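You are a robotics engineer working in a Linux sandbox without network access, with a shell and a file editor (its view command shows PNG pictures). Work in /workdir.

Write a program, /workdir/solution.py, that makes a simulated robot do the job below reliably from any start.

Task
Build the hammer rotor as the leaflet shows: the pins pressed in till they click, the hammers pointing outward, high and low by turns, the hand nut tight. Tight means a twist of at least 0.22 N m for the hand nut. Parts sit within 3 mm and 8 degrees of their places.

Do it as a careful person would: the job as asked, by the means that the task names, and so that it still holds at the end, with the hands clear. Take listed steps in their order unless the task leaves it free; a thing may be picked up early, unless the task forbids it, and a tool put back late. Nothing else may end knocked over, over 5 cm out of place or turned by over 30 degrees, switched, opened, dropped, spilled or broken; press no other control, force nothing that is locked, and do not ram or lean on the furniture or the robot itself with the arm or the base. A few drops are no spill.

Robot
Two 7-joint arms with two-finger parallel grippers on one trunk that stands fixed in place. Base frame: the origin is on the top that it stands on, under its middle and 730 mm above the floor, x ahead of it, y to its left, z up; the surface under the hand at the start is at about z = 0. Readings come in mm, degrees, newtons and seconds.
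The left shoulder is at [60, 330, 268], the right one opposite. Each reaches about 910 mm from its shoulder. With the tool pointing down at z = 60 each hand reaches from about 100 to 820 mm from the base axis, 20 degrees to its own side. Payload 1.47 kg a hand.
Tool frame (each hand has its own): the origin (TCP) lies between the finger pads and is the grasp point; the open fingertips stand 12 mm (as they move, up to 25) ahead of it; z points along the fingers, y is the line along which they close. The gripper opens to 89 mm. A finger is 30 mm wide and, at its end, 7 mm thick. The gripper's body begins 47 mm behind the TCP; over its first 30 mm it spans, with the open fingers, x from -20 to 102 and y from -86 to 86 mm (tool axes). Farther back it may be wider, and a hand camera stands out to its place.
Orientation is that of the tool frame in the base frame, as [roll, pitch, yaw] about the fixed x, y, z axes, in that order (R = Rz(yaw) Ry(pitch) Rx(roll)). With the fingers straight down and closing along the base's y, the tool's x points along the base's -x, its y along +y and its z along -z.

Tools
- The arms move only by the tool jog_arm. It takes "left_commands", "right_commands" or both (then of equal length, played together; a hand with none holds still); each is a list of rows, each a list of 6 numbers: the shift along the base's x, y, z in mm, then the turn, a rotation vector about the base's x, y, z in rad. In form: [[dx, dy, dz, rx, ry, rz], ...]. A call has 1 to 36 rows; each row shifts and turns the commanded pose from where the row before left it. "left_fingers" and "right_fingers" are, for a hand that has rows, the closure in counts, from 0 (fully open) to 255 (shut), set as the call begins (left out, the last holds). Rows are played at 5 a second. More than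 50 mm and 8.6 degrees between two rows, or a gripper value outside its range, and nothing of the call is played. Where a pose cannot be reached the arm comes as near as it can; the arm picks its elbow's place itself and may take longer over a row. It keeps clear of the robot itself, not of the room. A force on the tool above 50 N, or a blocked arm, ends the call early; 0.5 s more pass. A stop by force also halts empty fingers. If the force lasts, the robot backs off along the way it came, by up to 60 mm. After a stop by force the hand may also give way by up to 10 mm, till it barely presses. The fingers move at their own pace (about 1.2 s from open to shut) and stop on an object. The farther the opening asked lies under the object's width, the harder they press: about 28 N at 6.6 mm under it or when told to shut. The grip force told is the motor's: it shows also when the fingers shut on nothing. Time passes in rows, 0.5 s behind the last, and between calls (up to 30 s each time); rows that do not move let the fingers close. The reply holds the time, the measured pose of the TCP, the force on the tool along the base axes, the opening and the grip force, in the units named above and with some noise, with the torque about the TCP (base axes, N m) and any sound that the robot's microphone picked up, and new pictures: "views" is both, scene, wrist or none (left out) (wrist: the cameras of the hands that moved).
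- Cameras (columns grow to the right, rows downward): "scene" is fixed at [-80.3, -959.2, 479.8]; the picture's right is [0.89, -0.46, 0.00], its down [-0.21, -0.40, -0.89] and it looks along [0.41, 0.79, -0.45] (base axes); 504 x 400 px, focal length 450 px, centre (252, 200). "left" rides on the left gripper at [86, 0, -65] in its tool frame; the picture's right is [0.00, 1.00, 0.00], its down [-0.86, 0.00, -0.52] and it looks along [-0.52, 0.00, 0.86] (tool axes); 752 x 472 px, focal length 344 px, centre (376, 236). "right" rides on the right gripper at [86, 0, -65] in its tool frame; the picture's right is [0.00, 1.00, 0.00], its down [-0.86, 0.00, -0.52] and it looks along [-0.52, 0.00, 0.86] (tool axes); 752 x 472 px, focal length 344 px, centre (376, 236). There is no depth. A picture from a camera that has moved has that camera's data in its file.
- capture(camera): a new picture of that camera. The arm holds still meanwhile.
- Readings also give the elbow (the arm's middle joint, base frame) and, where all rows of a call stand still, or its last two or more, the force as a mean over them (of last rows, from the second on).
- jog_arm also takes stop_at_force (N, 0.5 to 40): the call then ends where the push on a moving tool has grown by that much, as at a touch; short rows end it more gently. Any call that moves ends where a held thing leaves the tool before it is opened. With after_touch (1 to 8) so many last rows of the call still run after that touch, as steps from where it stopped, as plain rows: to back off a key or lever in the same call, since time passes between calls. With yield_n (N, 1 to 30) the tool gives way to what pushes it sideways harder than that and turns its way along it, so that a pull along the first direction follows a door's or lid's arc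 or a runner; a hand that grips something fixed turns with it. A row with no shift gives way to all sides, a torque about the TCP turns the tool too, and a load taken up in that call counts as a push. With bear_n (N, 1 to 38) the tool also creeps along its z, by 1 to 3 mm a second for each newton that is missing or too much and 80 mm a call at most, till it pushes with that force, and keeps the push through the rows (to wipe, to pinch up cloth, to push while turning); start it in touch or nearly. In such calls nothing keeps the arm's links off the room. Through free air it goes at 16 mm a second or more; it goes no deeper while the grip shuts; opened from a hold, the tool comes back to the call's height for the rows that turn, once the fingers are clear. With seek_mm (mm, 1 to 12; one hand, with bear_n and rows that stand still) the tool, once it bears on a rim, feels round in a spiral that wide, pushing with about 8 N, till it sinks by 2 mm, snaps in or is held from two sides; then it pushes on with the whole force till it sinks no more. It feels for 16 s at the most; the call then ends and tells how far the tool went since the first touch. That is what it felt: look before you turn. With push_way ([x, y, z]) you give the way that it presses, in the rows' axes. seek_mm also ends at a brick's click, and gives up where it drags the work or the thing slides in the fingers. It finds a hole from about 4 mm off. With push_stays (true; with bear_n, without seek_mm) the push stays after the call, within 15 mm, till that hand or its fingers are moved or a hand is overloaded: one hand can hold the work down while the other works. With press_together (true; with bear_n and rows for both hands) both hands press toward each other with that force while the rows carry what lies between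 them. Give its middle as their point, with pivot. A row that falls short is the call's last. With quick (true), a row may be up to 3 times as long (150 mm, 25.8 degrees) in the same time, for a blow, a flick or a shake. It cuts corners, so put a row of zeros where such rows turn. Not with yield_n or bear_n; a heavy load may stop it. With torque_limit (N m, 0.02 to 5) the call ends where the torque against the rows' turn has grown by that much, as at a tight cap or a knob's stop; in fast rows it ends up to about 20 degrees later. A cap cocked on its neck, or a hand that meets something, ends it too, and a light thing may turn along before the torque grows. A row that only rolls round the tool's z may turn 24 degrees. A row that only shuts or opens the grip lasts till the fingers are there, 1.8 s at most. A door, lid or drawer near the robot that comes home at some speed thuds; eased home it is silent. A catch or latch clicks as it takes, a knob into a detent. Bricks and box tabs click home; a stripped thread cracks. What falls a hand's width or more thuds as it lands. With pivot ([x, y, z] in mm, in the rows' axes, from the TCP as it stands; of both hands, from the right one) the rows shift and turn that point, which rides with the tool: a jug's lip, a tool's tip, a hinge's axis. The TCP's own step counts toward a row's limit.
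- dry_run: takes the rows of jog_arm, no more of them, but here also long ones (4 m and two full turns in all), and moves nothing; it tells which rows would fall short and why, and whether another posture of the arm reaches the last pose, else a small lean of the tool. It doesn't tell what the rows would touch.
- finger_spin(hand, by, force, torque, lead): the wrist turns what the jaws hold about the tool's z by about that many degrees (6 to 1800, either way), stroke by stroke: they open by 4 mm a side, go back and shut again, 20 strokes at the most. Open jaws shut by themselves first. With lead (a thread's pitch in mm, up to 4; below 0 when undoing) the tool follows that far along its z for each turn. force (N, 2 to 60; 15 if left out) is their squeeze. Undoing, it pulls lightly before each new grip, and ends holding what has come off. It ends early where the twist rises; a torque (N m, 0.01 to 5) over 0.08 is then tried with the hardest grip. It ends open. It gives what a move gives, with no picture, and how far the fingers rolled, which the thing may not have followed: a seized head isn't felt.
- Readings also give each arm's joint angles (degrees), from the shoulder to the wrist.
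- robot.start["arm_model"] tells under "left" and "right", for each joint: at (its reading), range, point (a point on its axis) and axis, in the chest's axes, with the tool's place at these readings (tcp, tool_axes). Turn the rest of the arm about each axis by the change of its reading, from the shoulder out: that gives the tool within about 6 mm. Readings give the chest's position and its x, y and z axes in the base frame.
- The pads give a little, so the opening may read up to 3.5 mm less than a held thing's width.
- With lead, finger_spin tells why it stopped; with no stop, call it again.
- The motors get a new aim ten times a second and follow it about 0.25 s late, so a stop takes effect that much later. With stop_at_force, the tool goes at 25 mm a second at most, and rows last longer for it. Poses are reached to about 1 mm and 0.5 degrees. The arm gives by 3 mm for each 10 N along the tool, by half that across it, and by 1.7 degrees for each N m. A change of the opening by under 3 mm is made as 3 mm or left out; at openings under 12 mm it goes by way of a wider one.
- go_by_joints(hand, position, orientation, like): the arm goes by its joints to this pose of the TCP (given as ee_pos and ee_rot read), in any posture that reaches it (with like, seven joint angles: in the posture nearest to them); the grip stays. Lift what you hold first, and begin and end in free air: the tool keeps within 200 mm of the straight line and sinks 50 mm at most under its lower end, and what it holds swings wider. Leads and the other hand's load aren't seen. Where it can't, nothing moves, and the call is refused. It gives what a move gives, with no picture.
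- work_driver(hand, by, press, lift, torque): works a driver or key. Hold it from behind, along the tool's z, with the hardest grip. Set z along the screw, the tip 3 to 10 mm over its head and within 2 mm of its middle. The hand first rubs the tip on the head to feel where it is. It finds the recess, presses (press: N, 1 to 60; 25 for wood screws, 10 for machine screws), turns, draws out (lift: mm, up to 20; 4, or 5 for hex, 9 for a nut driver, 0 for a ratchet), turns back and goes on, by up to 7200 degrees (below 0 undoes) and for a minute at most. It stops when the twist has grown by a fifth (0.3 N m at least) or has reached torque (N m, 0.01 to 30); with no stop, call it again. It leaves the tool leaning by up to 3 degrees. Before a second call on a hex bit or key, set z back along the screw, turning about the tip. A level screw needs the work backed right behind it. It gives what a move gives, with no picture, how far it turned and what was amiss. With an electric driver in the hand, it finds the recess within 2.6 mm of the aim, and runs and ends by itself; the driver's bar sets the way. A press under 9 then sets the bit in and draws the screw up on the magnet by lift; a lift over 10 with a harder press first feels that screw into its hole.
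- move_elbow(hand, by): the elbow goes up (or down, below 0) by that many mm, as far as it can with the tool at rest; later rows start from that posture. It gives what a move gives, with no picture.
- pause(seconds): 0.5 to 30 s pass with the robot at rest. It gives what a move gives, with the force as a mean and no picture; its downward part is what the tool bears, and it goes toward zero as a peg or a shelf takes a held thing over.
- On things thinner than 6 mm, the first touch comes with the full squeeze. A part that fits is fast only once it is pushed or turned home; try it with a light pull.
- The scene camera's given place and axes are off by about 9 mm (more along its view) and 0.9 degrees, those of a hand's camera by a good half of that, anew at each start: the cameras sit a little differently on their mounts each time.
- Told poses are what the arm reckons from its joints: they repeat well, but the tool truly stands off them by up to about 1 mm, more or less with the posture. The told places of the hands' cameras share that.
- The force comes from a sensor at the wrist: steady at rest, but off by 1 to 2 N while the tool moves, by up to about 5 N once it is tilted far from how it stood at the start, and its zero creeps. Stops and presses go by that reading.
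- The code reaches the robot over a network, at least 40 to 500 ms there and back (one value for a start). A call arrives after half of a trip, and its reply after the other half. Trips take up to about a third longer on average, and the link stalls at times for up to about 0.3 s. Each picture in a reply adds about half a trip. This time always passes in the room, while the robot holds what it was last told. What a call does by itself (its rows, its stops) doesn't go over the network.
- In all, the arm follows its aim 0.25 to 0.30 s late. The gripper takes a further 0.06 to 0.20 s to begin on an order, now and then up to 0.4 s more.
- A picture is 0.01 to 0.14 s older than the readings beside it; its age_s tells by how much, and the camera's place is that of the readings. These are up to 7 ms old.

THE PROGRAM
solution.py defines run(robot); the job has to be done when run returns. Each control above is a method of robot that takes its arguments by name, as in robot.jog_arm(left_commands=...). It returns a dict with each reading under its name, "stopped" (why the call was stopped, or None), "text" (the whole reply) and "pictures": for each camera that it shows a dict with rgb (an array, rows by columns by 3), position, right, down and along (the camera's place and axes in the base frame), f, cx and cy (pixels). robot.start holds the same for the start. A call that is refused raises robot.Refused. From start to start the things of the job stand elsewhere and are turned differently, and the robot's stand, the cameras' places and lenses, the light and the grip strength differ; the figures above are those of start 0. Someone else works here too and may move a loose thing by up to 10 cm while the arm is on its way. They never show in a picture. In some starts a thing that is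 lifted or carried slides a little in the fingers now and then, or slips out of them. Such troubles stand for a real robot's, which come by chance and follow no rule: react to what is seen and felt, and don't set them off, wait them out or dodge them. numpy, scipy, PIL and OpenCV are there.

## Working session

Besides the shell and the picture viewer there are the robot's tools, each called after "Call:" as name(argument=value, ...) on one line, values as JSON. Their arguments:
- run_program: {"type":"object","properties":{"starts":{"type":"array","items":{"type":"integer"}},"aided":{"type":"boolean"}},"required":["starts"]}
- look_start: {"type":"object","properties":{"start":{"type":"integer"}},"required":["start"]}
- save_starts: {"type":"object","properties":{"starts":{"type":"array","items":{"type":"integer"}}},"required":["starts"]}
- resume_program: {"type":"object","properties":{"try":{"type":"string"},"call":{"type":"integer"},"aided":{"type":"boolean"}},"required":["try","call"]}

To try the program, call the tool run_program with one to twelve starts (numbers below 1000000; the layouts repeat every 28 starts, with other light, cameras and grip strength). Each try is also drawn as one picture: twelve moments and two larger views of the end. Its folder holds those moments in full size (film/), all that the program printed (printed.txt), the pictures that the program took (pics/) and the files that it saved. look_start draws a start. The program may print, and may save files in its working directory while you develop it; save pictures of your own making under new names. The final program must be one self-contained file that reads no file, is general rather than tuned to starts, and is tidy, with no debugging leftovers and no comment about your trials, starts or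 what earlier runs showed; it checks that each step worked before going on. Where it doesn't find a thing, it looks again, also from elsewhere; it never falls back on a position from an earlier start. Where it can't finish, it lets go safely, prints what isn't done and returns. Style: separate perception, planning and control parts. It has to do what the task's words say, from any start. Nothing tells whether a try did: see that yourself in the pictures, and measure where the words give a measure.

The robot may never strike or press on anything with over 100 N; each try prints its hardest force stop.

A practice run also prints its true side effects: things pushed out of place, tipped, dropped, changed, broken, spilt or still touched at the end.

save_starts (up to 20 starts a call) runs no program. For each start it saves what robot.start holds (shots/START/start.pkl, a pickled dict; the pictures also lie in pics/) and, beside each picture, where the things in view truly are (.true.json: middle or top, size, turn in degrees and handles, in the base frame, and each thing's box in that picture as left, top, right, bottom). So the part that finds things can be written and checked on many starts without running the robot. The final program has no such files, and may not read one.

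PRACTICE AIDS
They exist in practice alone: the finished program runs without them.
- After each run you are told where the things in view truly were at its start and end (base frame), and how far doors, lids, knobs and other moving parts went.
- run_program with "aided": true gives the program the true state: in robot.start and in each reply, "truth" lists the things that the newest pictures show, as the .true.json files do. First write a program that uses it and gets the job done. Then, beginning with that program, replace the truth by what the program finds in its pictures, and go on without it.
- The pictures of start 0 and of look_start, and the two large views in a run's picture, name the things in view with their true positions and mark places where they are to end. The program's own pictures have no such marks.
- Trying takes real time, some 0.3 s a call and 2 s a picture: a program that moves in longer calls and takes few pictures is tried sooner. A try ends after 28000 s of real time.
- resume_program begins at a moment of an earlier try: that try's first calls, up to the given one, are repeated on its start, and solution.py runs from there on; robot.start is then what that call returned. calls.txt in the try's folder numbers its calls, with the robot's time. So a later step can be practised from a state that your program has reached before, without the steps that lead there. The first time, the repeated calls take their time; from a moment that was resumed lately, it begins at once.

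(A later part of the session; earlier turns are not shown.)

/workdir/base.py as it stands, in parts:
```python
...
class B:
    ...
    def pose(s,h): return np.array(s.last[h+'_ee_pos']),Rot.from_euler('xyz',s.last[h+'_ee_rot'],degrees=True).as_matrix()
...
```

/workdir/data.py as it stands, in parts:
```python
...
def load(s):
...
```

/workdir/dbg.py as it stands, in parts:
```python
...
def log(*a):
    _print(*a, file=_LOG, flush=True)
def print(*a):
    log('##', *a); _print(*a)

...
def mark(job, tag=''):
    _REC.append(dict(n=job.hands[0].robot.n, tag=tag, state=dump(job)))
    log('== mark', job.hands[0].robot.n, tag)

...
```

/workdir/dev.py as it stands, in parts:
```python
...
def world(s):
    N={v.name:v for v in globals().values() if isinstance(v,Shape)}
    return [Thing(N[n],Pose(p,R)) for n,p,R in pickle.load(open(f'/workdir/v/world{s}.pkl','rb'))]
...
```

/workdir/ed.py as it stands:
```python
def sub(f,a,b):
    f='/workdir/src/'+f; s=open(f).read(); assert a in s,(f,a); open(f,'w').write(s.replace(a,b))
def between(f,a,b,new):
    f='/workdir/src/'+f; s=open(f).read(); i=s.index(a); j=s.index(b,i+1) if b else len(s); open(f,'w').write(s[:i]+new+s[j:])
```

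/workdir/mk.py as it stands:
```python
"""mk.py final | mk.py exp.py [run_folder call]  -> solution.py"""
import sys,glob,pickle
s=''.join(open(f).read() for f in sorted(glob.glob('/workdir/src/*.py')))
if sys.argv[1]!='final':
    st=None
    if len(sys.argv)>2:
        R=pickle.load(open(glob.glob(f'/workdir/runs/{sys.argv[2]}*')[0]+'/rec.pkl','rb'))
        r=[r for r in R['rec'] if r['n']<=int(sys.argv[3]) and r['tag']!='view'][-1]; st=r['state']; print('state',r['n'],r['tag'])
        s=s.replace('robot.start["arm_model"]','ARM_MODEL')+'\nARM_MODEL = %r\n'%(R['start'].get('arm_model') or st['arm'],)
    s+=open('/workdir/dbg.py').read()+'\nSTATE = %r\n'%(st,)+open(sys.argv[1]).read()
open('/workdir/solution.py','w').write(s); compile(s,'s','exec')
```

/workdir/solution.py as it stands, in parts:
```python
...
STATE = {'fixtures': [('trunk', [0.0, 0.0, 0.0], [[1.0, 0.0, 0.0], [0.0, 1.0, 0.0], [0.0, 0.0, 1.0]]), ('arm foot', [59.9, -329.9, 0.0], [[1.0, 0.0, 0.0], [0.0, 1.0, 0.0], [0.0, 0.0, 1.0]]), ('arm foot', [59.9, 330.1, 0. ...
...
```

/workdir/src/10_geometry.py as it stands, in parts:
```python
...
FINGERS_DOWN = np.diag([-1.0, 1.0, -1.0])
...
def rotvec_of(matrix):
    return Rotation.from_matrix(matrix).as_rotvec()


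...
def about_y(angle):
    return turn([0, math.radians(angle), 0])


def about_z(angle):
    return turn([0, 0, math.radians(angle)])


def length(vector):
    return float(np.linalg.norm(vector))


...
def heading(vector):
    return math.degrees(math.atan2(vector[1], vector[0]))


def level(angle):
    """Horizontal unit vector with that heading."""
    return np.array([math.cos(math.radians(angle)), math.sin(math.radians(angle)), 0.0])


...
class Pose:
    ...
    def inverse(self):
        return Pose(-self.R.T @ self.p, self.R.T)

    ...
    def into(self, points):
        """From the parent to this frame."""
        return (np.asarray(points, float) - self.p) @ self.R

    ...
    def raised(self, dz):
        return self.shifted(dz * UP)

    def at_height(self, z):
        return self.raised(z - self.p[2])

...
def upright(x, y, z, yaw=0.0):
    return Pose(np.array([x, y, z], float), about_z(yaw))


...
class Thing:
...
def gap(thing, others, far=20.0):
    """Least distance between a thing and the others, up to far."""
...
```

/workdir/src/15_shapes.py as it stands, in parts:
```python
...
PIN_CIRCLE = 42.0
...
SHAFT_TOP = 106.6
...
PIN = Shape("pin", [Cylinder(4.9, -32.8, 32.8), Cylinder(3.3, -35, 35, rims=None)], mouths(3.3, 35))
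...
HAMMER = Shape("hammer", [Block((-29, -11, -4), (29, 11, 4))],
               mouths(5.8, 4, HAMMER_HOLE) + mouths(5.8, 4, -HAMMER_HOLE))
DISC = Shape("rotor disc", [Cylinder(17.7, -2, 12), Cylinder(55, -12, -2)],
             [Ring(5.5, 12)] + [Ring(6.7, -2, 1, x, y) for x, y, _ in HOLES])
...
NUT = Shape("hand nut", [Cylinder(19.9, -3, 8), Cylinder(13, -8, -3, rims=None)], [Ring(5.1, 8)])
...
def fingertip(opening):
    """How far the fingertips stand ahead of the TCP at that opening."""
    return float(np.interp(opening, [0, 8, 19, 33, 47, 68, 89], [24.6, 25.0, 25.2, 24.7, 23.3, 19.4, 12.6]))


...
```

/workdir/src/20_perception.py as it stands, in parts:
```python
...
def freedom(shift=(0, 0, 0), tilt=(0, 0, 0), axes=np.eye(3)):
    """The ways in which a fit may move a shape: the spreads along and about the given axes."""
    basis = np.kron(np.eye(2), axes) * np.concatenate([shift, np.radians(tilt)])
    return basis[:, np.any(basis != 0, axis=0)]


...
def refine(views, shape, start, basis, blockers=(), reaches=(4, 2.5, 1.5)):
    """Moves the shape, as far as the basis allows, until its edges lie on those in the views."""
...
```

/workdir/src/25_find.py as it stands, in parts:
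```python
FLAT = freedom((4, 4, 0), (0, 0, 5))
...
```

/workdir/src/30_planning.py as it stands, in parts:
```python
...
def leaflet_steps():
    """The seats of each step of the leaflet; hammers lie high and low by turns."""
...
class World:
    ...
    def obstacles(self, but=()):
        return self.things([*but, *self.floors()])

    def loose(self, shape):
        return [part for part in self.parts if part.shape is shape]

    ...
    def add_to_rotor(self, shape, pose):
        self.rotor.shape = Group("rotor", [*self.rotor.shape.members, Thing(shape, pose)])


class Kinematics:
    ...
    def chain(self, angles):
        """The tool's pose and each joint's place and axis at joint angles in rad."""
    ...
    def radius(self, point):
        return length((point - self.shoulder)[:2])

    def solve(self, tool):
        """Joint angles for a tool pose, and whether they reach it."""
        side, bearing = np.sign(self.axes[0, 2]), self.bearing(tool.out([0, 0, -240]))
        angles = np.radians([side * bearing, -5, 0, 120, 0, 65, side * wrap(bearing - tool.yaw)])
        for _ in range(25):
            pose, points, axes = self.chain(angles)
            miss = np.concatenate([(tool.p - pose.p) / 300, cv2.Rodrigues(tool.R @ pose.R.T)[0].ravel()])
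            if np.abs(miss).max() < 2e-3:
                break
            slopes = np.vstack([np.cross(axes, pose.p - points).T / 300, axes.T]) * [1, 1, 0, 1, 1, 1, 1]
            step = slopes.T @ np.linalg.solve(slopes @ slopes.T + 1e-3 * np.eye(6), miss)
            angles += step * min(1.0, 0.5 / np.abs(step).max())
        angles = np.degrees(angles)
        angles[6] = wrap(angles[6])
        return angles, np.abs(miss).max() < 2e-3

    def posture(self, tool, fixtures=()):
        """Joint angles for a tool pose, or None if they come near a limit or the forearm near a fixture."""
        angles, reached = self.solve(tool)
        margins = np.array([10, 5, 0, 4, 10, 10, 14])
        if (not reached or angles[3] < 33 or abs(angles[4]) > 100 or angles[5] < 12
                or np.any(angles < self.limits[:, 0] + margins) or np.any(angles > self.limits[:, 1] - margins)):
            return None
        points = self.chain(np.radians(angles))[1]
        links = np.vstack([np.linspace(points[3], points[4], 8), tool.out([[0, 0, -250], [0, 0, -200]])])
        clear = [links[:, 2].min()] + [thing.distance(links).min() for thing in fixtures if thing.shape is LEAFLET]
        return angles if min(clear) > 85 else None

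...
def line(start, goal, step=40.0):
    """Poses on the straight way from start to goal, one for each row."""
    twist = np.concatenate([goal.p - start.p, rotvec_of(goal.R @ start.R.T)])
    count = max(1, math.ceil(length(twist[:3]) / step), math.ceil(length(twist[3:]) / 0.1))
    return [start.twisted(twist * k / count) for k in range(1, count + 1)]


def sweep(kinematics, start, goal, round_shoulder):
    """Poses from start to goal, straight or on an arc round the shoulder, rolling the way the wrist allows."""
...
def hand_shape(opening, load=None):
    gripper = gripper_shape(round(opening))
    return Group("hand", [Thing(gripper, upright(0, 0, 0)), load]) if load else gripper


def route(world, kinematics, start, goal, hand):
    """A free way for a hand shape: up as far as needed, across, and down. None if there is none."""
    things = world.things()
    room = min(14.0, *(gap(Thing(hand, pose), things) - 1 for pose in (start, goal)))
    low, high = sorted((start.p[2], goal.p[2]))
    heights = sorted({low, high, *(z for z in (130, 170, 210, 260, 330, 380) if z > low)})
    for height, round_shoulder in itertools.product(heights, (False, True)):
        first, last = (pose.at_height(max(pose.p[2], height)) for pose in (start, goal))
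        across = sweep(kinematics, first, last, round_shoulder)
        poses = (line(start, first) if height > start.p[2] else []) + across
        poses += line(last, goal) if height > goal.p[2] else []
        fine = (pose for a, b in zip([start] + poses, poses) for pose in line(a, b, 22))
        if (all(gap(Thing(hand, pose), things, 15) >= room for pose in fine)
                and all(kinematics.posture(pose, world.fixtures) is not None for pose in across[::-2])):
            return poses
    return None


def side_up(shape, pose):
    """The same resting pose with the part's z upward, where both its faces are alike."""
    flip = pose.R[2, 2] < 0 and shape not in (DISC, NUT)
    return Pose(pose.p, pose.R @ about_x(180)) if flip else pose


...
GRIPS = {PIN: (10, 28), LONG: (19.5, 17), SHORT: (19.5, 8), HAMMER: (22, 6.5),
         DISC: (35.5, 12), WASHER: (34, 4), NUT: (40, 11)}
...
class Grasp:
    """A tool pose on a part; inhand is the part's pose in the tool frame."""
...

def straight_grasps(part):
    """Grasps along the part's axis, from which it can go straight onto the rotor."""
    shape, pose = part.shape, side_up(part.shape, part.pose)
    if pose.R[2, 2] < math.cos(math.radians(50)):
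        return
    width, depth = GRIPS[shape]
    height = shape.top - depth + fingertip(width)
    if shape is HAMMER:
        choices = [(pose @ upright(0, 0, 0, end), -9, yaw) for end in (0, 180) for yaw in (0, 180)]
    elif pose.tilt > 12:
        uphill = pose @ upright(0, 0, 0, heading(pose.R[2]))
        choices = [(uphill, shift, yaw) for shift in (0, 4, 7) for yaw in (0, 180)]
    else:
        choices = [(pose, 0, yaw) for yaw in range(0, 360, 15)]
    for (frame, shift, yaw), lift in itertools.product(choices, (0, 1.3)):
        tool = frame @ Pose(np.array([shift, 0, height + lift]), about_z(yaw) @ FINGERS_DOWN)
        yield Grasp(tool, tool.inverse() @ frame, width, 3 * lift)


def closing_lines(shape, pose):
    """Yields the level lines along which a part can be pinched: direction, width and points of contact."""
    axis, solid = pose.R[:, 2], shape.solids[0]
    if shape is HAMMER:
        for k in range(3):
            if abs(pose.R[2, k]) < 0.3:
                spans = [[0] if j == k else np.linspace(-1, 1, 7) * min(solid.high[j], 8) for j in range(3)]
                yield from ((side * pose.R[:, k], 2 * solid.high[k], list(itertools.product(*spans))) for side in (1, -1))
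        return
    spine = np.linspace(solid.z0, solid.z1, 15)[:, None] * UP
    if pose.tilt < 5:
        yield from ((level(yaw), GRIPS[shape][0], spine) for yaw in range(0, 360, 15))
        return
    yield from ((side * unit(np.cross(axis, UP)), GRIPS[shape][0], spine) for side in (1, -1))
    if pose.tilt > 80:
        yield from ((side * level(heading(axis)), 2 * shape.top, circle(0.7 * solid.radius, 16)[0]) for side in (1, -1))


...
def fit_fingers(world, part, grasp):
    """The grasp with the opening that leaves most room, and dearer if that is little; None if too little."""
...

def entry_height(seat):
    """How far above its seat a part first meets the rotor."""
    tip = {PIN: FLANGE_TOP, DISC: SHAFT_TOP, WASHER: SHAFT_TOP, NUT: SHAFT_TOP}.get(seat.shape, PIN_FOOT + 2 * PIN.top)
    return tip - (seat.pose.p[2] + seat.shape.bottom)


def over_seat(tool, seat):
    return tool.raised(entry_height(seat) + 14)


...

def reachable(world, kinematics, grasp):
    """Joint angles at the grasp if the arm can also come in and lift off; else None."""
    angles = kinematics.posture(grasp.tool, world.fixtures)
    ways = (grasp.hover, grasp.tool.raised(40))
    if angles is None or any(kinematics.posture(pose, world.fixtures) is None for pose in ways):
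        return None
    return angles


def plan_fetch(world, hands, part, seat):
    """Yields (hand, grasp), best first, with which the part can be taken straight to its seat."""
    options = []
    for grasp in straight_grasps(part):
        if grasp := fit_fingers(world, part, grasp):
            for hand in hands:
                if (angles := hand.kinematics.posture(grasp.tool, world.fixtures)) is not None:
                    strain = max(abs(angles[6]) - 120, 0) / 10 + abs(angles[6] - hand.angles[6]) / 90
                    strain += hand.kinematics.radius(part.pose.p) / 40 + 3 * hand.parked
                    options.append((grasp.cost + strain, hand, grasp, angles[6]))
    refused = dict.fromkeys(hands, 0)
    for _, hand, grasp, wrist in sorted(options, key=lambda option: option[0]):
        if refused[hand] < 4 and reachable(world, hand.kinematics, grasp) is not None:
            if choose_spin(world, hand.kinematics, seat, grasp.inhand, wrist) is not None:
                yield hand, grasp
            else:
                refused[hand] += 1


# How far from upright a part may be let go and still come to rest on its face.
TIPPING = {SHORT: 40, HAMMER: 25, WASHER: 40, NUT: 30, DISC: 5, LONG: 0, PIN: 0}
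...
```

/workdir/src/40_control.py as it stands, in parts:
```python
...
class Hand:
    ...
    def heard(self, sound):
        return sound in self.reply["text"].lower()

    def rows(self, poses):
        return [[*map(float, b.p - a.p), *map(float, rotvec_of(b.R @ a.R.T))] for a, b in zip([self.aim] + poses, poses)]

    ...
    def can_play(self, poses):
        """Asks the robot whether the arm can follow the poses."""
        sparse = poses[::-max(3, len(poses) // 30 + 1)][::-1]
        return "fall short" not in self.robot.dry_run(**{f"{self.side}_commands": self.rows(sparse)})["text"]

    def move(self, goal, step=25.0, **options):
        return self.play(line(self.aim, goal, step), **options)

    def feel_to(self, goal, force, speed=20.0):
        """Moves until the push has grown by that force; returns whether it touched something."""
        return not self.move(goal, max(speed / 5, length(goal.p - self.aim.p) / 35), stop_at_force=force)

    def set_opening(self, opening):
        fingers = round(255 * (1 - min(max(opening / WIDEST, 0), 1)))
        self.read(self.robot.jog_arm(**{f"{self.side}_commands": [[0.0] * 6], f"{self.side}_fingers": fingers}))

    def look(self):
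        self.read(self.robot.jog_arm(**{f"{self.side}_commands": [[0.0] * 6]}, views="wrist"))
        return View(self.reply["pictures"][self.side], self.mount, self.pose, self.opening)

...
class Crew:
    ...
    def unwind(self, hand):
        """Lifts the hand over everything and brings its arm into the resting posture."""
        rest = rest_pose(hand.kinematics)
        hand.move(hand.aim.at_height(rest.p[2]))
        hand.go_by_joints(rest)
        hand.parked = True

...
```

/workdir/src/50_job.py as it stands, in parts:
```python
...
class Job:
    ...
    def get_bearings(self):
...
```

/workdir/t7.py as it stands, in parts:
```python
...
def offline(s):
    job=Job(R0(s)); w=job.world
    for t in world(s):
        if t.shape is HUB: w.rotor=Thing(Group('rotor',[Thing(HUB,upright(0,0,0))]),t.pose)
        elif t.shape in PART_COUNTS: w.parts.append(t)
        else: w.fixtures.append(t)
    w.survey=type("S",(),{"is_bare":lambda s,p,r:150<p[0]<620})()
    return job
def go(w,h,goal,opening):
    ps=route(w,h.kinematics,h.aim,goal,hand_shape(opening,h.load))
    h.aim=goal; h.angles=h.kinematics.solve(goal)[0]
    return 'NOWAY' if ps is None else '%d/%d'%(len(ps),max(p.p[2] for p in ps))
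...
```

View /workdir/v/a.png

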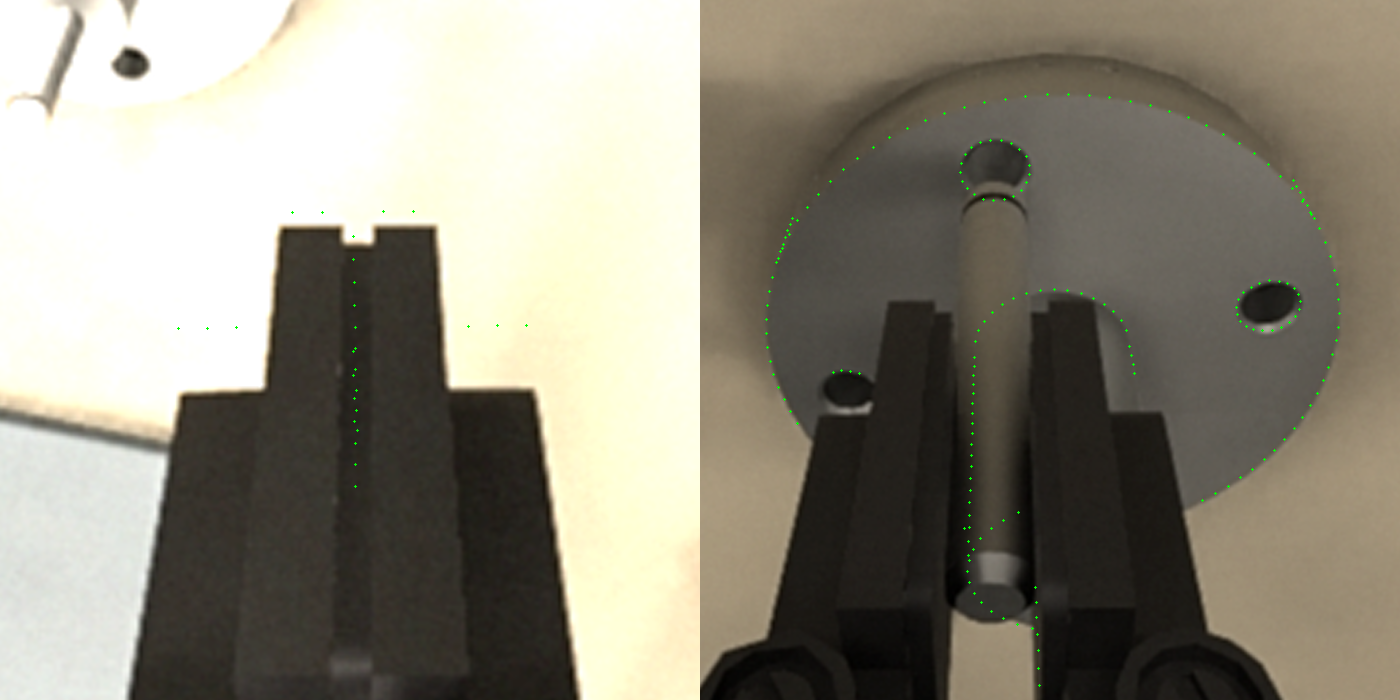

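```bash
cd /workdir && cat > t8.py <<'EOF'
from t7 import *
job=offline(29); h=job.hands[0]; w=job.world
for r in (140,150,160,170,180,200,220,260):
  for z in (30,42,110):
    p=Pose(np.array([60+r,-330,z]),about_z(180)@FINGERS_DOWN); print(r,z,h.kinematics.solve(p),h.kinematics.posture(p,w.fixtures) is not None,round(gap(Thing(hand_shape(38),p),w.fixtures[:3],99)))
for part in w.loose(HAMMER):
  for g in list(straight_grasps(part))[::2]:
    g2=fit_fingers(w,part,g); print(part.pose.p,g.tool.p,round(g.tool.yaw),g2 and g2.cost,h.kinematics.solve(g.tool),reachable(w,h.kinematics,g) is not None)
EOF
python3 t8.py
```

```text
140 30 (array([ -0.03, -69.98,   0.  , 196.41,   0.01,  53.57,  -0.04]), np.True_) False 29
140 42 (array([ -0.03, -76.64,   0.  , 195.62,   0.01,  61.03,  -0.04]), np.True_) False 29
140 110 (array([ -0.03, -84.78,   0.  , 185.95,   0.01,  78.83,  -0.05]), np.True_) False 29
150 30 (array([ -0.03, -57.82,   0.  , 193.69,   0.01,  44.13,  -0.04]), np.True_) False 39
150 42 (array([ -0.03, -64.68,   0.  , 193.1 ,   0.01,  51.58,  -0.04]), np.True_) False 39
150 110 (array([ -0.03, -78.4 ,   0.  , 184.69,   0.01,  73.7 ,  -0.04]), np.True_) False 39
160 30 (array([ -0.03, -49.11,   0.  , 191.28,   0.01,  37.82,  -0.04]), np.True_) False 49
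160 42 (array([ -0.03, -55.57,   0.  , 190.83,   0.01,  44.75,  -0.04]), np.True_) False 49
160 110 (array([ -0.03, -72.65,   0.  , 183.42,   0.01,  69.23,  -0.04]), np.True_) False 49
170 30 (array([ -0.02, -42.69,   0.  , 189.08,   0.02,  33.61,  -0.04]), np.True_) False 59
170 42 (array([ -0.03, -48.79,   0.  , 188.68,   0.01,  40.11,  -0.04]), np.True_) False 59
170 110 (array([ -0.03, -67.07,   0.  , 181.97,   0.01,  65.1 ,  -0.04]), np.True_) False 59
180 30 (array([ -0.02, -37.44,   0.  , 186.97,   0.02,  30.46,  -0.04]), np.True_) False 69
180 42 (array([ -0.02, -43.16,   0.  , 186.62,   0.01,  36.54,  -0.04]), np.True_) False 69
180 110 (array([ -0.03, -61.97,   0.  , 180.48,   0.01,  61.48,  -0.04]), np.True_) False 69
200 30 (array([ -0.02, -29.22,   0.  , 182.92,   0.01,  26.29,  -0.04]), np.True_) False 89
200 42 (array([ -0.02, -34.23,   0.  , 182.64,   0.01,  31.59,  -0.04]), np.True_) False 89
200 110 (array([ -0.02, -52.97,   0.  , 177.4 ,   0.01,  55.56,  -0.04]), np.True_) False 89
220 30 (array([ -0.02, -22.89,   0.  , 178.99,   0.01,  23.9 ,  -0.04]), np.True_) False 99
220 42 (array([ -0.02, -27.3 ,   0.  , 178.75,   0.01,  28.55,  -0.03]), np.True_) False 99
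220 110 (array([ -0.02, -45.24,   0.  , 174.17,   0.01,  51.06,  -0.03]), np.True_) True 99
260 30 (array([ -0.02, -13.25,   0.  , 171.27,   0.01,  21.97,  -0.03]), np.True_) True 99
260 42 (array([ -0.02, -16.77,   0.  , 171.08,   0.01,  25.68,  -0.03]), np.True_) True 99
260 110 (array([ -0.02, -32.58,   0.  , 167.41,   0.01,  45.16,  -0.03]), np.True_) True 99
[ 238.98 -272.17   19.  ] [ 229.99 -272.56   41.59] -178 None (array([  18.68,  -43.27,    0.  ,  186.75,    0.01,   36.52, -163.81]), np.True_) False
[ 238.98 -272.17   19.  ] [ 229.99 -272.56   41.59] 2 1.6655870207153125 (array([ 18.65, -43.28,   0.  , 186.75,   0.01,  36.52,  16.16]), np.True_) False
[ 238.98 -272.17   19.  ] [ 247.97 -271.78   41.59] 2 0.8547191708024631 (array([ 17.19, -35.8 ,   0.  , 183.38,   0.01,  32.42,  14.7 ]), np.True_) False
[ 238.98 -272.17   19.  ] [ 247.97 -271.78   41.59] -178 0.8547191708024631 (array([  17.22,  -35.79,    0.  ,  183.37,    0.01,   32.42, -165.27]), np.True_) False
[ 241.35 -328.12   19.  ] [ 232.35 -328.09   41.59] 180 None (array([   0.65,  -47.19,    0.  ,  188.21,    0.01,   38.98, -179.2 ]), np.True_) False
[ 241.35 -328.12   19.  ] [ 232.35 -328.09   41.59] 0 1.609912239763739 (array([  0.61, -47.18,   0.  , 188.2 ,   0.01,  38.98,   0.77]), np.True_) False
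[ 241.35 -328.12   19.  ] [ 250.35 -328.14   41.59] 0 1.198293839885773 (array([  0.54, -38.18,   0.  , 184.6 ,   0.01,  33.58,   0.7 ]), np.True_) False
[ 241.35 -328.12   19.  ] [ 250.35 -328.14   41.59] 180 3.660480036458452 (array([   0.57,  -38.18,    0.  ,  184.6 ,    0.01,   33.59, -179.27]), np.True_) False
[ 246.2  -440.08   19.  ] [ 237.23 -440.8    41.59] -175 0.6278625530615027 (array([-32.01, -30.78,   0.  , 180.9 ,   0.01,  29.87, 143.42]), np.True_) False
[ 246.2  -440.08   19.  ] [ 237.23 -440.8    41.59] 5 0.6278625530614459 (array([-32.03, -30.75,   0.  , 180.88,   0.01,  29.86, -36.6 ]), np.True_) False
[ 246.2  -440.08   19.  ] [ 255.17 -439.37   41.59] 5 1.7969406869315012 (array([-29.28, -26.02,   0.  , 178.04,   0.01,  27.97, -33.85]), np.True_) False
[ 246.2  -440.08   19.  ] [ 255.17 -439.37   41.59] -175 1.7969406869315012 (array([-29.26, -26.04,   0.  , 178.05,   0.01,  27.98, 146.17]), np.True_) False
[ 243.8  -383.93   19.  ] [ 234.8  -384.05   41.59] -179 8.824630620407461 (array([-17.17, -41.5 ,   0.  , 186.04,   0.01,  35.46, 162.08]), np.True_) False
[ 243.8  -383.93   19.  ] [ 234.8  -384.05   41.59] 1 0.9538162419672602 (array([-17.2 , -41.48,   0.  , 186.03,   0.01,  35.44, -17.95]), np.True_) False
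[ 243.8  -383.93   19.  ] [ 252.8  -383.82   41.59] 1 1.8095728102705522 (array([-15.62, -34.  ,   0.  , 182.61,   0.01,  31.38, -16.37]), np.True_) False
[ 243.8  -383.93   19.  ] [ 252.8  -383.82   41.59] -179 1.8095728102705522 (array([-15.59, -34.01,   0.  , 182.62,   0.01,  31.39, 163.66]), np.True_) False
```

```bash
cd /workdir && python3 - <<'EOF'
from ed import *
sub('30_planning.py','''    def solve(self, tool):
        """Joint angles for a tool pose, and whether they reach it."""''','''    def solve(self, tool, swivel=0.0):
        """Joint angles for a tool pose with the third joint given, and whether they reach it."""''')
sub('30_planning.py','[side * bearing, -5, 0, 120, 0, 65,','[side * bearing - swivel, -5, swivel, 120, 0, 65,')
EOF
cat > t8.py <<'EOF'
from t7 import *
job=offline(29); h=job.hands[0]; w=job.world
for r in (150,170,180,200):
  for sw in (20,40,60,90,-40):
    p=Pose(np.array([60+r,-330,42]),about_z(180)@FINGERS_DOWN); a,ok=h.kinematics.solve(p,sw); print(r,sw,a.round(),ok,h.kinematics.chain(np.radians(a))[1][3].round())
EOF
python3 t8.py
cat > e3.py <<'EOF'
def main(job):
    w=job.world
    for h in job.hands: job.crew.unwind(h)
    h=job.hands[0]
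    for frm in (None,Pose(np.array([380,-120,170.]),about_z(200)@FINGERS_DOWN)):
      if frm: job.crew.go(h,frm,38)
      for b in (-30,0,25):
        out=[]
        for r in (165,175,185,195,205):
            g=Pose((h.kinematics.shoulder+r*level(b)),about_z(180)@FINGERS_DOWN).at_height(42)
            ps=sweep(h.kinematics,h.aim,g.at_height(170),False)+line(g.at_height(170),g,20)
            t=h.robot.dry_run(right_commands=h.rows(ps))['text']
            out.append((r,'ok' if 'fall short' not in t else t[t.index('(')+1:][:75]))
        print(b,out)
EOF
python3 mk.py e3.py
```

```text
150 20 [ -4. -65.  20. 193.  23.  53. -10.] True [-182. -294.  438.]
150 40 [-11. -67.  40. 191.  44.  58. -19.] True [-182. -248.  421.]
150 60 [-21. -75.  60. 189.  63.  70. -29.] True [-182. -190.  370.]
150 90 [-148.  112.   90.  187.  -87.  112.   39.] True [-143. -518.  159.]
150 -40 [ 11. -67. -40. 191. -44.  58.  19.] True [-182. -411.  421.]
170 20 [ -8. -49.  20. 188.  23.  42. -12.] True [-126. -287.  496.]
170 40 [-17. -53.  40. 187.  44.  48. -23.] True [-129. -236.  478.]
170 60 [-30. -62.  60. 184.  62.  60. -34.] True [-133. -168.  427.]
170 90 [-136.  114.   90.  182.  -89.  114.   45.] True [ -98. -553.  149.]
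170 -40 [ 17. -53. -40. 187. -44.  48.  23.] True [-129. -424.  478.]
180 20 [ -9. -44.  20. 186.  23.  38. -12.] True [-103. -287.  514.]
180 40 [-20. -47.  40. 185.  43.  44. -24.] True [-105. -235.  497.]
180 60 [-33. -57.  60. 182.  61.  56. -35.] True [-111. -166.  448.]
180 90 [-132.  115.   90.  179.  -90.  115.   48.] True [ -77. -562.  142.]
180 -40 [ 20. -47. -40. 185. -43.  44.  24.] True [-105. -425.  497.]
200 20 [-11. -35.  20. 182.  21.  33. -12.] True [ -62. -288.  536.]
200 40 [-24. -38.  40. 181.  41.  38. -24.] True [ -64. -239.  523.]
200 60 [-38. -48.  60. 178.  59.  49. -36.] True [ -71. -170.  483.]
200 90 [-124.  120.   90.  175.  -93.  120.   50.] True [ -38. -570.  121.]
200 -40 [ 24. -38. -40. 181. -40.  38.  24.] True [ -64. -421.  523.]
```

Call:
run_program(starts=[0], aided=true)

```text
start 0: the program ran to its end; ended at 17 s after 36 calls; force stops 0; side effects: none; picture: runs/013_start0/film.png
truly, at the start (base frame, mm): rotor hub middle [386.0, -169.0, 53.0], turned -69.0 degrees; short spacer middle [290.0, 71.0, 13.0], turned -104.0 degrees; mill hammer middle [291.0, -388.0, 19.0], turned -3.0 degrees; long spacer middle [491.0, 157.0, 23.0], turned -106.0 degrees; long spacer middle [326.0, 252.0, 23.0], turned -116.0 degrees; mill hammer middle [288.0, -444.0, 19.0], turned -6.0 degrees; short spacer middle [248.0, 52.0, 13.0], turned -14.0 degrees; mill hammer middle [286.0, -500.0, 19.0], turned -5.0 degrees; long spacer middle [512.0, 58.0, 23.0], turned 108.0 degrees; long spacer middle [410.0, 260.0, 23.0], turned -112.0 degrees; mill hammer middle [283.0, -556.0, 19.0], turned -1.0 degrees; rotor disc middle [441.0, -402.0, 20.0], turned -110.0 degrees; rotor washer middle [393.0, -548.0,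 17.0], turned -93.0 degrees; hammer pin middle [456.0, 237.0, 43.0], turned -92.0 degrees; hammer pin middle [454.0, 181.0, 43.0], turned -92.0 degrees; hammer pin middle [453.0, 126.0, 43.0], turned -92.0 degrees
truly, at the end (base frame, mm): rotor hub middle [386.0, -169.0, 53.0], turned -69.0 degrees; short spacer middle [290.0, 71.0, 13.0], turned -104.0 degrees; mill hammer middle [291.0, -388.0, 19.0], turned -3.0 degrees; long spacer middle [491.0, 157.0, 23.0], turned -106.0 degrees; long spacer middle [326.0, 252.0, 23.0], turned -116.0 degrees; mill hammer middle [288.0, -444.0, 19.0], turned -6.0 degrees; short spacer middle [110.0, 45.0, 5.0], turned 103.0 degrees; short spacer middle [248.0, 52.0, 13.0], turned -14.0 degrees; mill hammer middle [286.0, -500.0, 19.0], turned -5.0 degrees; long spacer middle [512.0, 58.0, 23.0], turned 108.0 degrees; long spacer middle [410.0, 260.0, 23.0], turned -112.0 degrees; mill hammer middle [283.0, -556.0, 19.0], turned -1.0 degrees; rotor disc middle [441.0, -402.0, 20.0], turned -110.0 degrees; rotor washer middle [393.0, -548.0, 17.0], turned -93.0 degrees; hammer pin middle [456.0, 237.0, 43.0], turned -92.0 degrees; hammer pin middle [454.0, 181.0, 43.0], turned -92.0 degrees
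-30 [(165, 'row 14: joint 2, 4 at its end (1 is at the shoulder); short by 10.0 mm and '), (175, 'ok'), (185, 'ok'), (195, 'ok'), (205, 'ok')]
0 [(165, 'row 16: joint 2, 4 at its end (1 is at the shoulder); short by 10.0 mm and '), (175, 'ok'), (185, 'ok'), (195, 'ok'), (205, 'ok')]
25 [(165, 'row 17: joint 2, 4 at its end (1 is at the shoulder); short by 19.0 mm and '), (175, "row 17: the arm would meet the robot's body; short by 9.0 mm and 0.0 degree"), (185, 'ok'), (195, 'ok'), (205, 'ok')]
-30 [(165, 'row 16: joint 2, 4 at its end (1 is at the shoulder); short by 14.0 mm and '), (175, 'ok'), (185, 'ok'), (195, 'ok'), (205, 'ok')]
0 [(165, 'row 14: joint 2, 4 at its end (1 is at the shoulder); short by 16.0 mm and '), (175, "row 14: the arm would meet the robot's body; short by 9.0 mm and 0.0 degree"), (185, 'ok'), (195, 'ok'), (205, 'ok')]
25 [(165, 'row 13: joint 2, 4 at its end (1 is at the shoulder); short by 17.0 mm and '), (175, "row 13: the arm would meet the robot's body; short by 9.0 mm and 0.0 degree"), (185, "row 12: the arm would meet the robot's body; short by 9.0 mm and 0.0 degree"), (195, 'ok'), (205, 'ok')]
```

```bash
cd /workdir && python3 - <<'EOF'
from ed import *
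sub('30_planning.py','''    def solve(self, tool, swivel=0.0):
        """Joint angles for a tool pose with the third joint given, and whether they reach it."""''','''    def solve(self, tool):
        """Joint angles for a tool pose, and whether they reach it."""''')
sub('30_planning.py','[side * bearing - swivel, -5, swivel, 120, 0, 65,','[side * bearing, -5, 0, 120, 0, 65,')
sub('30_planning.py','[10, 5, 0, 4, 10, 10, 14]','[10, 5, 0, 2, 10, 10, 14]')
between('30_planning.py','def straight_grasps','def closing_lines','''def straight_grasps(part):
    """Grasps from the part's upper face, from which it can go straight onto the rotor."""
    shape, pose = part.shape, side_up(part.shape, part.pose)
    if pose.R[2, 2] < math.cos(math.radians(50)):
        return
    width, depth = GRIPS[shape]
    if shape is HAMMER:
        choices = [(pose @ upright(0, 0, 0, end), -9, lean, yaw)
                   for end in (0, 180) for lean in (0, 13, 24) for yaw in (0, 180)]
    elif pose.tilt > 12:
        uphill = pose @ upright(0, 0, 0, heading(pose.R[2]))
        choices = [(uphill, shift, 0, yaw) for shift in (0, 4, 7) for yaw in (0, 180)]
    else:
        choices = [(pose, 0, 0, yaw) for yaw in range(0, 360, 15)]
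    for (frame, shift, lean, yaw), lift in itertools.product(choices, (0, 1.3)):
        tips = Pose(np.array([shift, 0, shape.top - depth + lift]), about_y(lean) @ about_z(yaw) @ FINGERS_DOWN)
        tool = frame @ tips @ upright(0, 0, -fingertip(width))
        yield Grasp(tool, tool.inverse() @ frame, width, 3 * lift + lean / 3)


''')
between('30_planning.py','def route','def side_up','''def overhead(hand, tool):
    """The height of the TCP at which the hand and its load pass over every loose thing, wherever it stands."""
    return SHAFT_TOP + 14 - (hand.surface @ tool.R[2]).min()


def route(world, kinematics, start, goal, hand):
    """A free way for a hand shape: up as far as needed, across, and down. None if there is none."""
    things = world.things()
    room = min(12.0, *(gap(Thing(hand, pose), things) - 1 for pose in (start, goal)))
    low = max(overhead(hand, pose) for pose in (start, goal))
    for height, round_shoulder in itertools.product([low] + [z for z in (210, 270, 330, 380) if z > low], (False, True)):
        first, last = (pose.at_height(max(pose.p[2], height)) for pose in (start, goal))
        across = sweep(kinematics, first, last, round_shoulder)
        poses = (line(start, first) if height > start.p[2] + 1 else []) + across
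        poses += line(last, goal, 25)
        fine = (pose for a, b in zip([start] + poses, poses) for pose in line(a, b, 22))
        if (all(gap(Thing(hand, pose), things, 15) >= room for pose in fine)
                and all(kinematics.posture(pose, world.fixtures) is not None for pose in across[::-2])):
            return poses
    return None


''')
between('30_planning.py','def over_seat','def reachable','''def tool_at_seat(world, seat, spin, inhand):
    return world.rotor.pose @ seat.pose @ upright(0, 0, 0, spin) @ inhand.inverse()


def over_seat(tool, seat):
    """The tool pose from which the seat is looked at, with the part above the top of the rotor."""
    return tool.raised(SHAFT_TOP + 16 - (seat.pose.p[2] + seat.shape.bottom))


def choose_spin(world, kinematics, seat, inhand, wrist):
    """The turn of a held part about its axis that suits the hand best at the seat; None if none does."""
    hand, options = hand_shape(GRIPS[seat.shape][0] + 10), []
    for spin in range(0, 360, {HAMMER: 360, DISC: 90}.get(seat.shape, 10)):
        tool = tool_at_seat(world, seat, spin, inhand)
        if (angles := kinematics.posture(tool, world.fixtures)) is not None:
            outward = world.rotor.pose.R @ (seat.pose.p * [1, 1, 0]) / PIN_CIRCLE
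            cost = abs(angles[6] - wrist) / 100 + max(abs(angles[6]) - 125, 0) / 8 - 2 * outward @ tool.R[:, 0]
            options.append((cost, spin, tool))
    best = (math.inf, None)
    for cost, spin, tool in sorted(options, key=lambda option: option[0]):
        if cost >= best[0]:
            break
        room = gap(Thing(hand, tool.raised(3)), world.obstacles(), 4)
        cost += 4 - room
        if room > 2 and cost < best[0] and kinematics.posture(over_seat(tool, seat), world.fixtures) is not None:
            best = (cost, spin)
    return best[1]


''')
between('30_planning.py','def plan_fetch','# How far from upright','''def plan_fetch(world, hands, part, seat):
    """Yields (hand, grasp), best first, with which the part can be taken straight to its seat."""
    options = []
    for hand, grasp in itertools.product(hands, straight_grasps(part)):
        if (angles := hand.kinematics.posture(grasp.tool, world.fixtures)) is not None:
            reach = max(hand.kinematics.radius(thing.pose.p) for thing in (part, world.rotor))
            strain = abs(angles[6]) / 90 + max(abs(angles[6]) - 110, 0) / 5 + max(reach - 500, 0) / 15 + 3 * hand.parked
            options.append((grasp.cost + strain, hand, grasp, angles[6]))
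    refused = dict.fromkeys(hands, 0)
    for hand, grasp, wrist in with_room(world, part, options):
        if refused[hand] < 6 and reachable(world, hand.kinematics, grasp) is not None:
            if choose_spin(world, hand.kinematics, seat, grasp.inhand, wrist) is not None:
                yield hand, grasp
            else:
                refused[hand] += 1


''')
sub('30_planning.py','def entry_height','''def with_room(world, part, options):
    """Yields the (cost, hand, grasp, ...) options that the fingers fit, cheapest first, without their cost."""
    fitted = []
    for cost, hand, grasp, *rest in sorted(options, key=lambda option: option[0]) + [(math.inf, None, None)]:
        fitted.sort(key=lambda option: option[0])
        while fitted and fitted[0][0] <= cost:
            yield fitted.pop(0)[1:]
        if grasp and (roomy := fit_fingers(world, part, grasp)):
            fitted.append((cost + roomy.cost - grasp.cost, hand, roomy, *rest))


def entry_height''')
EOF
python3 t7.py 29 31| grep -v "spacer\|pin"
cat > e4.py <<'EOF'
def fetch(job,seat):
    w=job.world
    for part in sorted(w.loose(seat.shape),key=lambda p:p.pose.tilt+length(p.pose.p-w.rotor.pose.p)/100):
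        pl=next(plan_fetch(w,job.hands,part,seat),None)
        if pl: break
    hand,grasp=pl; S=seat.shape
    job.crew.go(hand,grasp.hover,grasp.opening)
    v=hand.look(); f=refine([v],S,part.pose,FLAT,w.things([part]),(6,3,1.5)); print(seat.label,hand.side,'hover',f.pose.p-part.pose.p,round(f.quality,2),f.points)
    tool=f.pose@part.pose.inverse()@grasp.tool; part.pose=f.pose
    if hand.feel_to(tool,6): print('TOUCH')
    hand.set_opening(0)
    ih=hand.pose.inverse()@tool@grasp.inhand; log('inhand',ih.p,grasp.inhand.p)
    w.parts.remove(part); hand.load=Thing(S,Pose(ih.p*[1,0,1],grasp.inhand.R))
    hand.move(hand.aim.raised(30),8)
    spin=choose_spin(w,hand.kinematics,seat,hand.load.pose,hand.angles[6])
    T=lambda: tool_at_seat(w,seat,spin,hand.load.pose)
    job.crew.go(hand,over_seat(T(),seat))
    v=hand.look()
    f=refine([v],S,hand.pose@hand.load.pose,freedom((2,1,2),(2,5,2),hand.pose.R),[w.rotor]); print('  held',hand.pose.into(f.pose.p)-hand.load.pose.p,np.degrees(rotvec_of(hand.pose.R.T@f.pose.R@hand.load.pose.R.T)),round(f.quality,2),f.points)
    f=refine([v],w.rotor.shape,w.rotor.pose,FLAT,[Thing(S,f.pose)]); print('  rotor',f.pose.p-w.rotor.pose.p,round(f.pose.yaw-w.rotor.pose.yaw,2),round(f.quality,2),f.points); w.rotor.pose=f.pose
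    mark(job,'over '+seat.label)
    t=T(); log('target',t.p,entry_height(seat))
    hand.feel_to(t.raised(entry_height(seat)+5),6,25)
    hand.feel_to(t.raised(-4),7,12)
    if S is PIN: hand.feel_to(t.raised(-15),16,6)
    print('  rest',hand.pose.p-t.p,hand.heard('snap'))
    if S is NUT: mark(job,'nut on'); return
    hand.set_opening(GRIPS[S][0]+10); hand.load=None; hand.move(over_seat(t,seat).at_height(140) if t.p[2]<110 else t.raised(30)); v=hand.look()
    placed=Thing(S,w.rotor.pose@seat.pose)
    f=refine([v],w.rotor.shape,w.rotor.pose,FLAT,[placed]); w.rotor.pose=f.pose
    f=refine([v],S,w.rotor.pose@seat.pose,freedom((1,3,2),(3,3,8),w.rotor.pose.R@seat.pose.R),[w.rotor],(6,3,1.5)); d=(w.rotor.pose@seat.pose).inverse()@f.pose; print('  placed',d.p,np.degrees(rotvec_of(d.R)),round(f.quality,2),f.points)
    w.add_to_rotor(S,seat.pose); job.done.append(seat.label); mark(job,'done '+seat.label)
def main(job):
    if not STATE: job.get_bearings(); mark(job,'bearings')
    for step in leaflet_steps():
        for seat in step:
            if seat.label not in job.done: fetch(job,seat)
EOF
python3 mk.py e4.py
```

```text
29 right ['30/370', '9/367', '6/347', '8/347', '6/347', '9/375', '6/369', '13/347', '6/347', '19/344', '16/286', '17/280', '16/182', '16/182', '14/370'] 2.0
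29 left ['30/370', '9/367', '6/347', '8/347', '6/347', '9/375', '6/369', '13/347', '6/347', '9/339', '16/286', '30/283', '16/182', '16/182', '18/370'] 2.6
   hammer 2 [ 239. -272.   19.] 0 right 5.5 38.0 10/149 16/148 10 -51 t 0.2 0.4
   hammer 4 [ 241. -328.   19.] 0 right 5.5 38.0 16/148 11/148 0 81 t 0.2 0.5
   hammer 1 [ 246. -440.   19.] 0 right 5.3 38.0 12/148 12/148 -24 12 t 0.3 0.4
   hammer 3 [ 244. -384.   19.] 0 right 4.3 38.0 10/148 27/148 -11 -151 t 0.3 0.6
   rotor disc [ 366. -270.   20.] 0 right 0.0 51.5 26/148 7/159 7 32 t 0.2 0.4
   washer [ 355. -421.   17.] 0 right 0.0 50.0 10/157 10/147 4 2 t 0.5 0.3
   hand nut [ 480. -434.   16.] 0 right 0.0 56.0 11/146 12/151 1 2 t 0.4 0.3
31 right ['30/370', '9/367', '6/347', '8/347', '6/347', '9/375', '6/369', '13/347', '6/347', '19/344', '16/287', '20/281', '16/183', '16/183', '15/370'] 1.4
31 left ['30/370', '9/367', '6/347', '8/347', '6/347', '9/375', '6/369', '13/347', '6/347', '9/339', '16/287', '30/283', '16/183', '16/183', '18/370'] 1.5
Traceback (most recent call last):
  File "/workdir/t7.py", line 26, in <module>
    t0=time.time(); part=w.loose(seat.shape)[0]
                         ~~~~~~~~~~~~~~~~~~~^^^
IndexError: list index out of range
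```

Call:
run_program(starts=[0], aided=true)

```text
start 0: the program ran to its end; ended at 705 s after 365 calls; force stops 0; side effects: rotor nut is still touched; picture: runs/014_start0/film.png
truly, at the start (base frame, mm): rotor hub middle [386.0, -169.0, 53.0], turned -69.0 degrees; short spacer middle [290.0, 71.0, 13.0], turned -104.0 degrees; mill hammer middle [291.0, -388.0, 19.0], turned -3.0 degrees; long spacer middle [491.0, 157.0, 23.0], turned -106.0 degrees; long spacer middle [326.0, 252.0, 23.0], turned -116.0 degrees; mill hammer middle [288.0, -444.0, 19.0], turned -6.0 degrees; short spacer middle [248.0, 52.0, 13.0], turned -14.0 degrees; mill hammer middle [286.0, -500.0, 19.0], turned -5.0 degrees; long spacer middle [512.0, 58.0, 23.0], turned 108.0 degrees; long spacer middle [410.0, 260.0, 23.0], turned -112.0 degrees; mill hammer middle [283.0, -556.0, 19.0], turned -1.0 degrees; rotor disc middle [441.0, -402.0, 20.0], turned -110.0 degrees; rotor washer middle [393.0, -548.0, 17.0], turned -93.0 degrees; hammer pin middle [456.0, 237.0, 43.0], turned -92.0 degrees; hammer pin middle [454.0, 181.0, 43.0], turned -92.0 degrees; hammer pin middle [453.0, 126.0, 43.0], turned -92.0 degrees
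truly, at the end (base frame, mm): rotor hub middle [386.0, -169.0, 53.0], turned -69.0 degrees; mill hammer middle [365.0, -113.0, 32.0], turned -69.0 degrees; long spacer middle [347.0, -184.0, 33.0], turned 128.0 degrees; long spacer middle [371.0, -130.0, 51.0], turned -84.0 degrees; mill hammer middle [408.0, -225.0, 32.0], turned -67.0 degrees; mill hammer middle [442.0, -148.0, 52.0], turned 21.0 degrees; long spacer middle [425.0, -154.0, 33.0], turned 81.0 degrees; long spacer middle [401.0, -208.0, 51.0], turned -163.0 degrees; mill hammer middle [330.0, -191.0, 52.0], turned 23.0 degrees; rotor disc middle [386.0, -168.0, 79.0], turned -70.0 degrees; rotor washer middle [386.0, -169.0, 93.0], turned -50.0 degrees; hammer pin middle [401.0, -208.0, 41.0], turned -141.0 degrees; hammer pin middle [347.0, -184.0, 41.0], turned 139.0 degrees; hammer pin middle [371.0, -130.0, 41.0], turned -41.0 degrees; hammer pin middle [425.0, -154.0, 41.0], turned -122.0 degrees; hand nut middle [386.0, -169.0, 112.0], turned -32.0 degrees
.26 0.1  0.  ] 0.64 112
  held [ 0.08  0.05 -0.09] [0.35 0.15 0.27] 0.69 112
  rotor [0.83 0.29 0.  ] -0.48 0.56 580
  rest [ 0.65 -0.06  0.07] False
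  placed [-0.23  0.11 -2.34] [-0.5   5.58 -0.33] 0.59 102
hammer 4 right hover [0.44 0.09 0.  ] 0.62 112
  held [-0.09  0.41  0.19] [ 0.13 -0.47 -0.12] 0.72 112
  rotor [-0.1   0.09  0.  ] -0.32 0.52 269
  rest [ 0.59 -0.04 -0.42] False
  placed [ 0.51 -0.03 -1.34] [0.28 8.26 0.31] 0.68 102
hammer 1 right hover [ 0.51 -0.38  0.  ] 0.64 112
  held [-0.52  0.1   0.56] [0.82 0.25 0.4 ] 0.48 112
  rotor [-0.16 -0.29  0.  ] 0.1 0.36 415
  rest [-0.18  0.78  0.36] False
  placed [-0.27  0.14 -1.94] [-0.96  6.55 -0.1 ] 0.67 102
hammer 3 right hover [ 0.67 -0.43  0.  ] 0.65 112
  held [-1.56 -0.08  1.35] [ 0.06 -0.71  0.06] 0.53 112
  rotor [-0.19  0.05  0.  ] 0.04 0.5 722
  rest [-0.51  0.02  0.2 ] False
  placed [ 1.38 -0.13 -3.07] [1.6  7.54 0.4 ] 0.66 101
upper spacer 2 right hover [ 1.25 -0.04  0.  ] 0.84 82
  held [-0.74 -0.34  1.1 ] [-0.03  0.51 -0.  ] 0.61 81
  rotor [0.06 0.17 0.  ] -0.29 0.45 693
  rest [ 0.77 -0.55  0.2 ] False
  placed [-0.8   0.21  1.04] [-0.16  0.85  0.15] 0.68 76
upper spacer 4 left hover [0.28 0.   0.  ] 0.82 81
  held [ 0.54  0.16 -0.35] [-0.35 -0.45 -0.  ] 0.75 81
  rotor [-1.19 -0.43  0.  ] 0.18 0.45 705
  rest [ 0.98 -0.27  0.1 ] False
  placed [0.34 0.59 0.65] [0.45 2.55 0.03] 0.69 73
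upper spacer 1 right hover [0.49 0.46 0.  ] 0.75 65
  held [-1.57 -0.06  0.55] [-0.31 -2.04 -0.01] 0.67 65
  rotor [ 0.99 -0.16  0.  ] -0.52 0.41 715
  rest [-0.15  0.79 -0.3 ] False
  placed [-0.21  0.4   1.45] [ 1.04  5.68 -0.21] 0.68 58
upper spacer 3 right hover [0.64 0.06 0.  ] 0.75 66
  held [ 0.67  0.09 -0.72] [ 0.03  0.67 -0.  ] 0.58 66
  rotor [0.17 0.23 0.  ] 0.25 0.43 829
  rest [ 0.43  0.97 -0.5 ] False
  placed [ 0.17 -0.8   1.63] [ 1.78  5.85 -0.32] 0.76 58
rotor disc right hover [0.31 0.27 0.  ] 0.63 299
  held [ 0.42  0.05 -0.09] [ 0.05 -0.05 -0.11] 0.62 266
  rotor [0.18 0.33 0.  ] -0.13 0.49 246
  rest [-0.55 -0.41 -0.1 ] False
  placed [0.15 0.66 0.48] [ 0.16 -0.37 -0.54] 0.64 277
washer right hover [0.73 0.02 0.  ] 0.71 76
  held [-1.4  -0.29  1.29] [-0.21 -1.08  0.  ] 0.69 77
  rotor [0.08 0.94 0.  ] -0.4 0.54 434
  rest [ 0.13 -0.15  0.9 ] False
  placed [-0.67 -0.04 -0.55] [ 0.15 -1.56  3.6 ] 0.63 69
hand nut right hover [ 0.74 -0.1   0.  ] 0.73 89
  held [-2.39  0.    2.03] [ 0.07 -1.04  0.01] 0.68 88
  rotor [ 0.32 -0.16  0.  ] 0.17 0.53 484
  rest [-0.5  -0.47  9.  ] False
```

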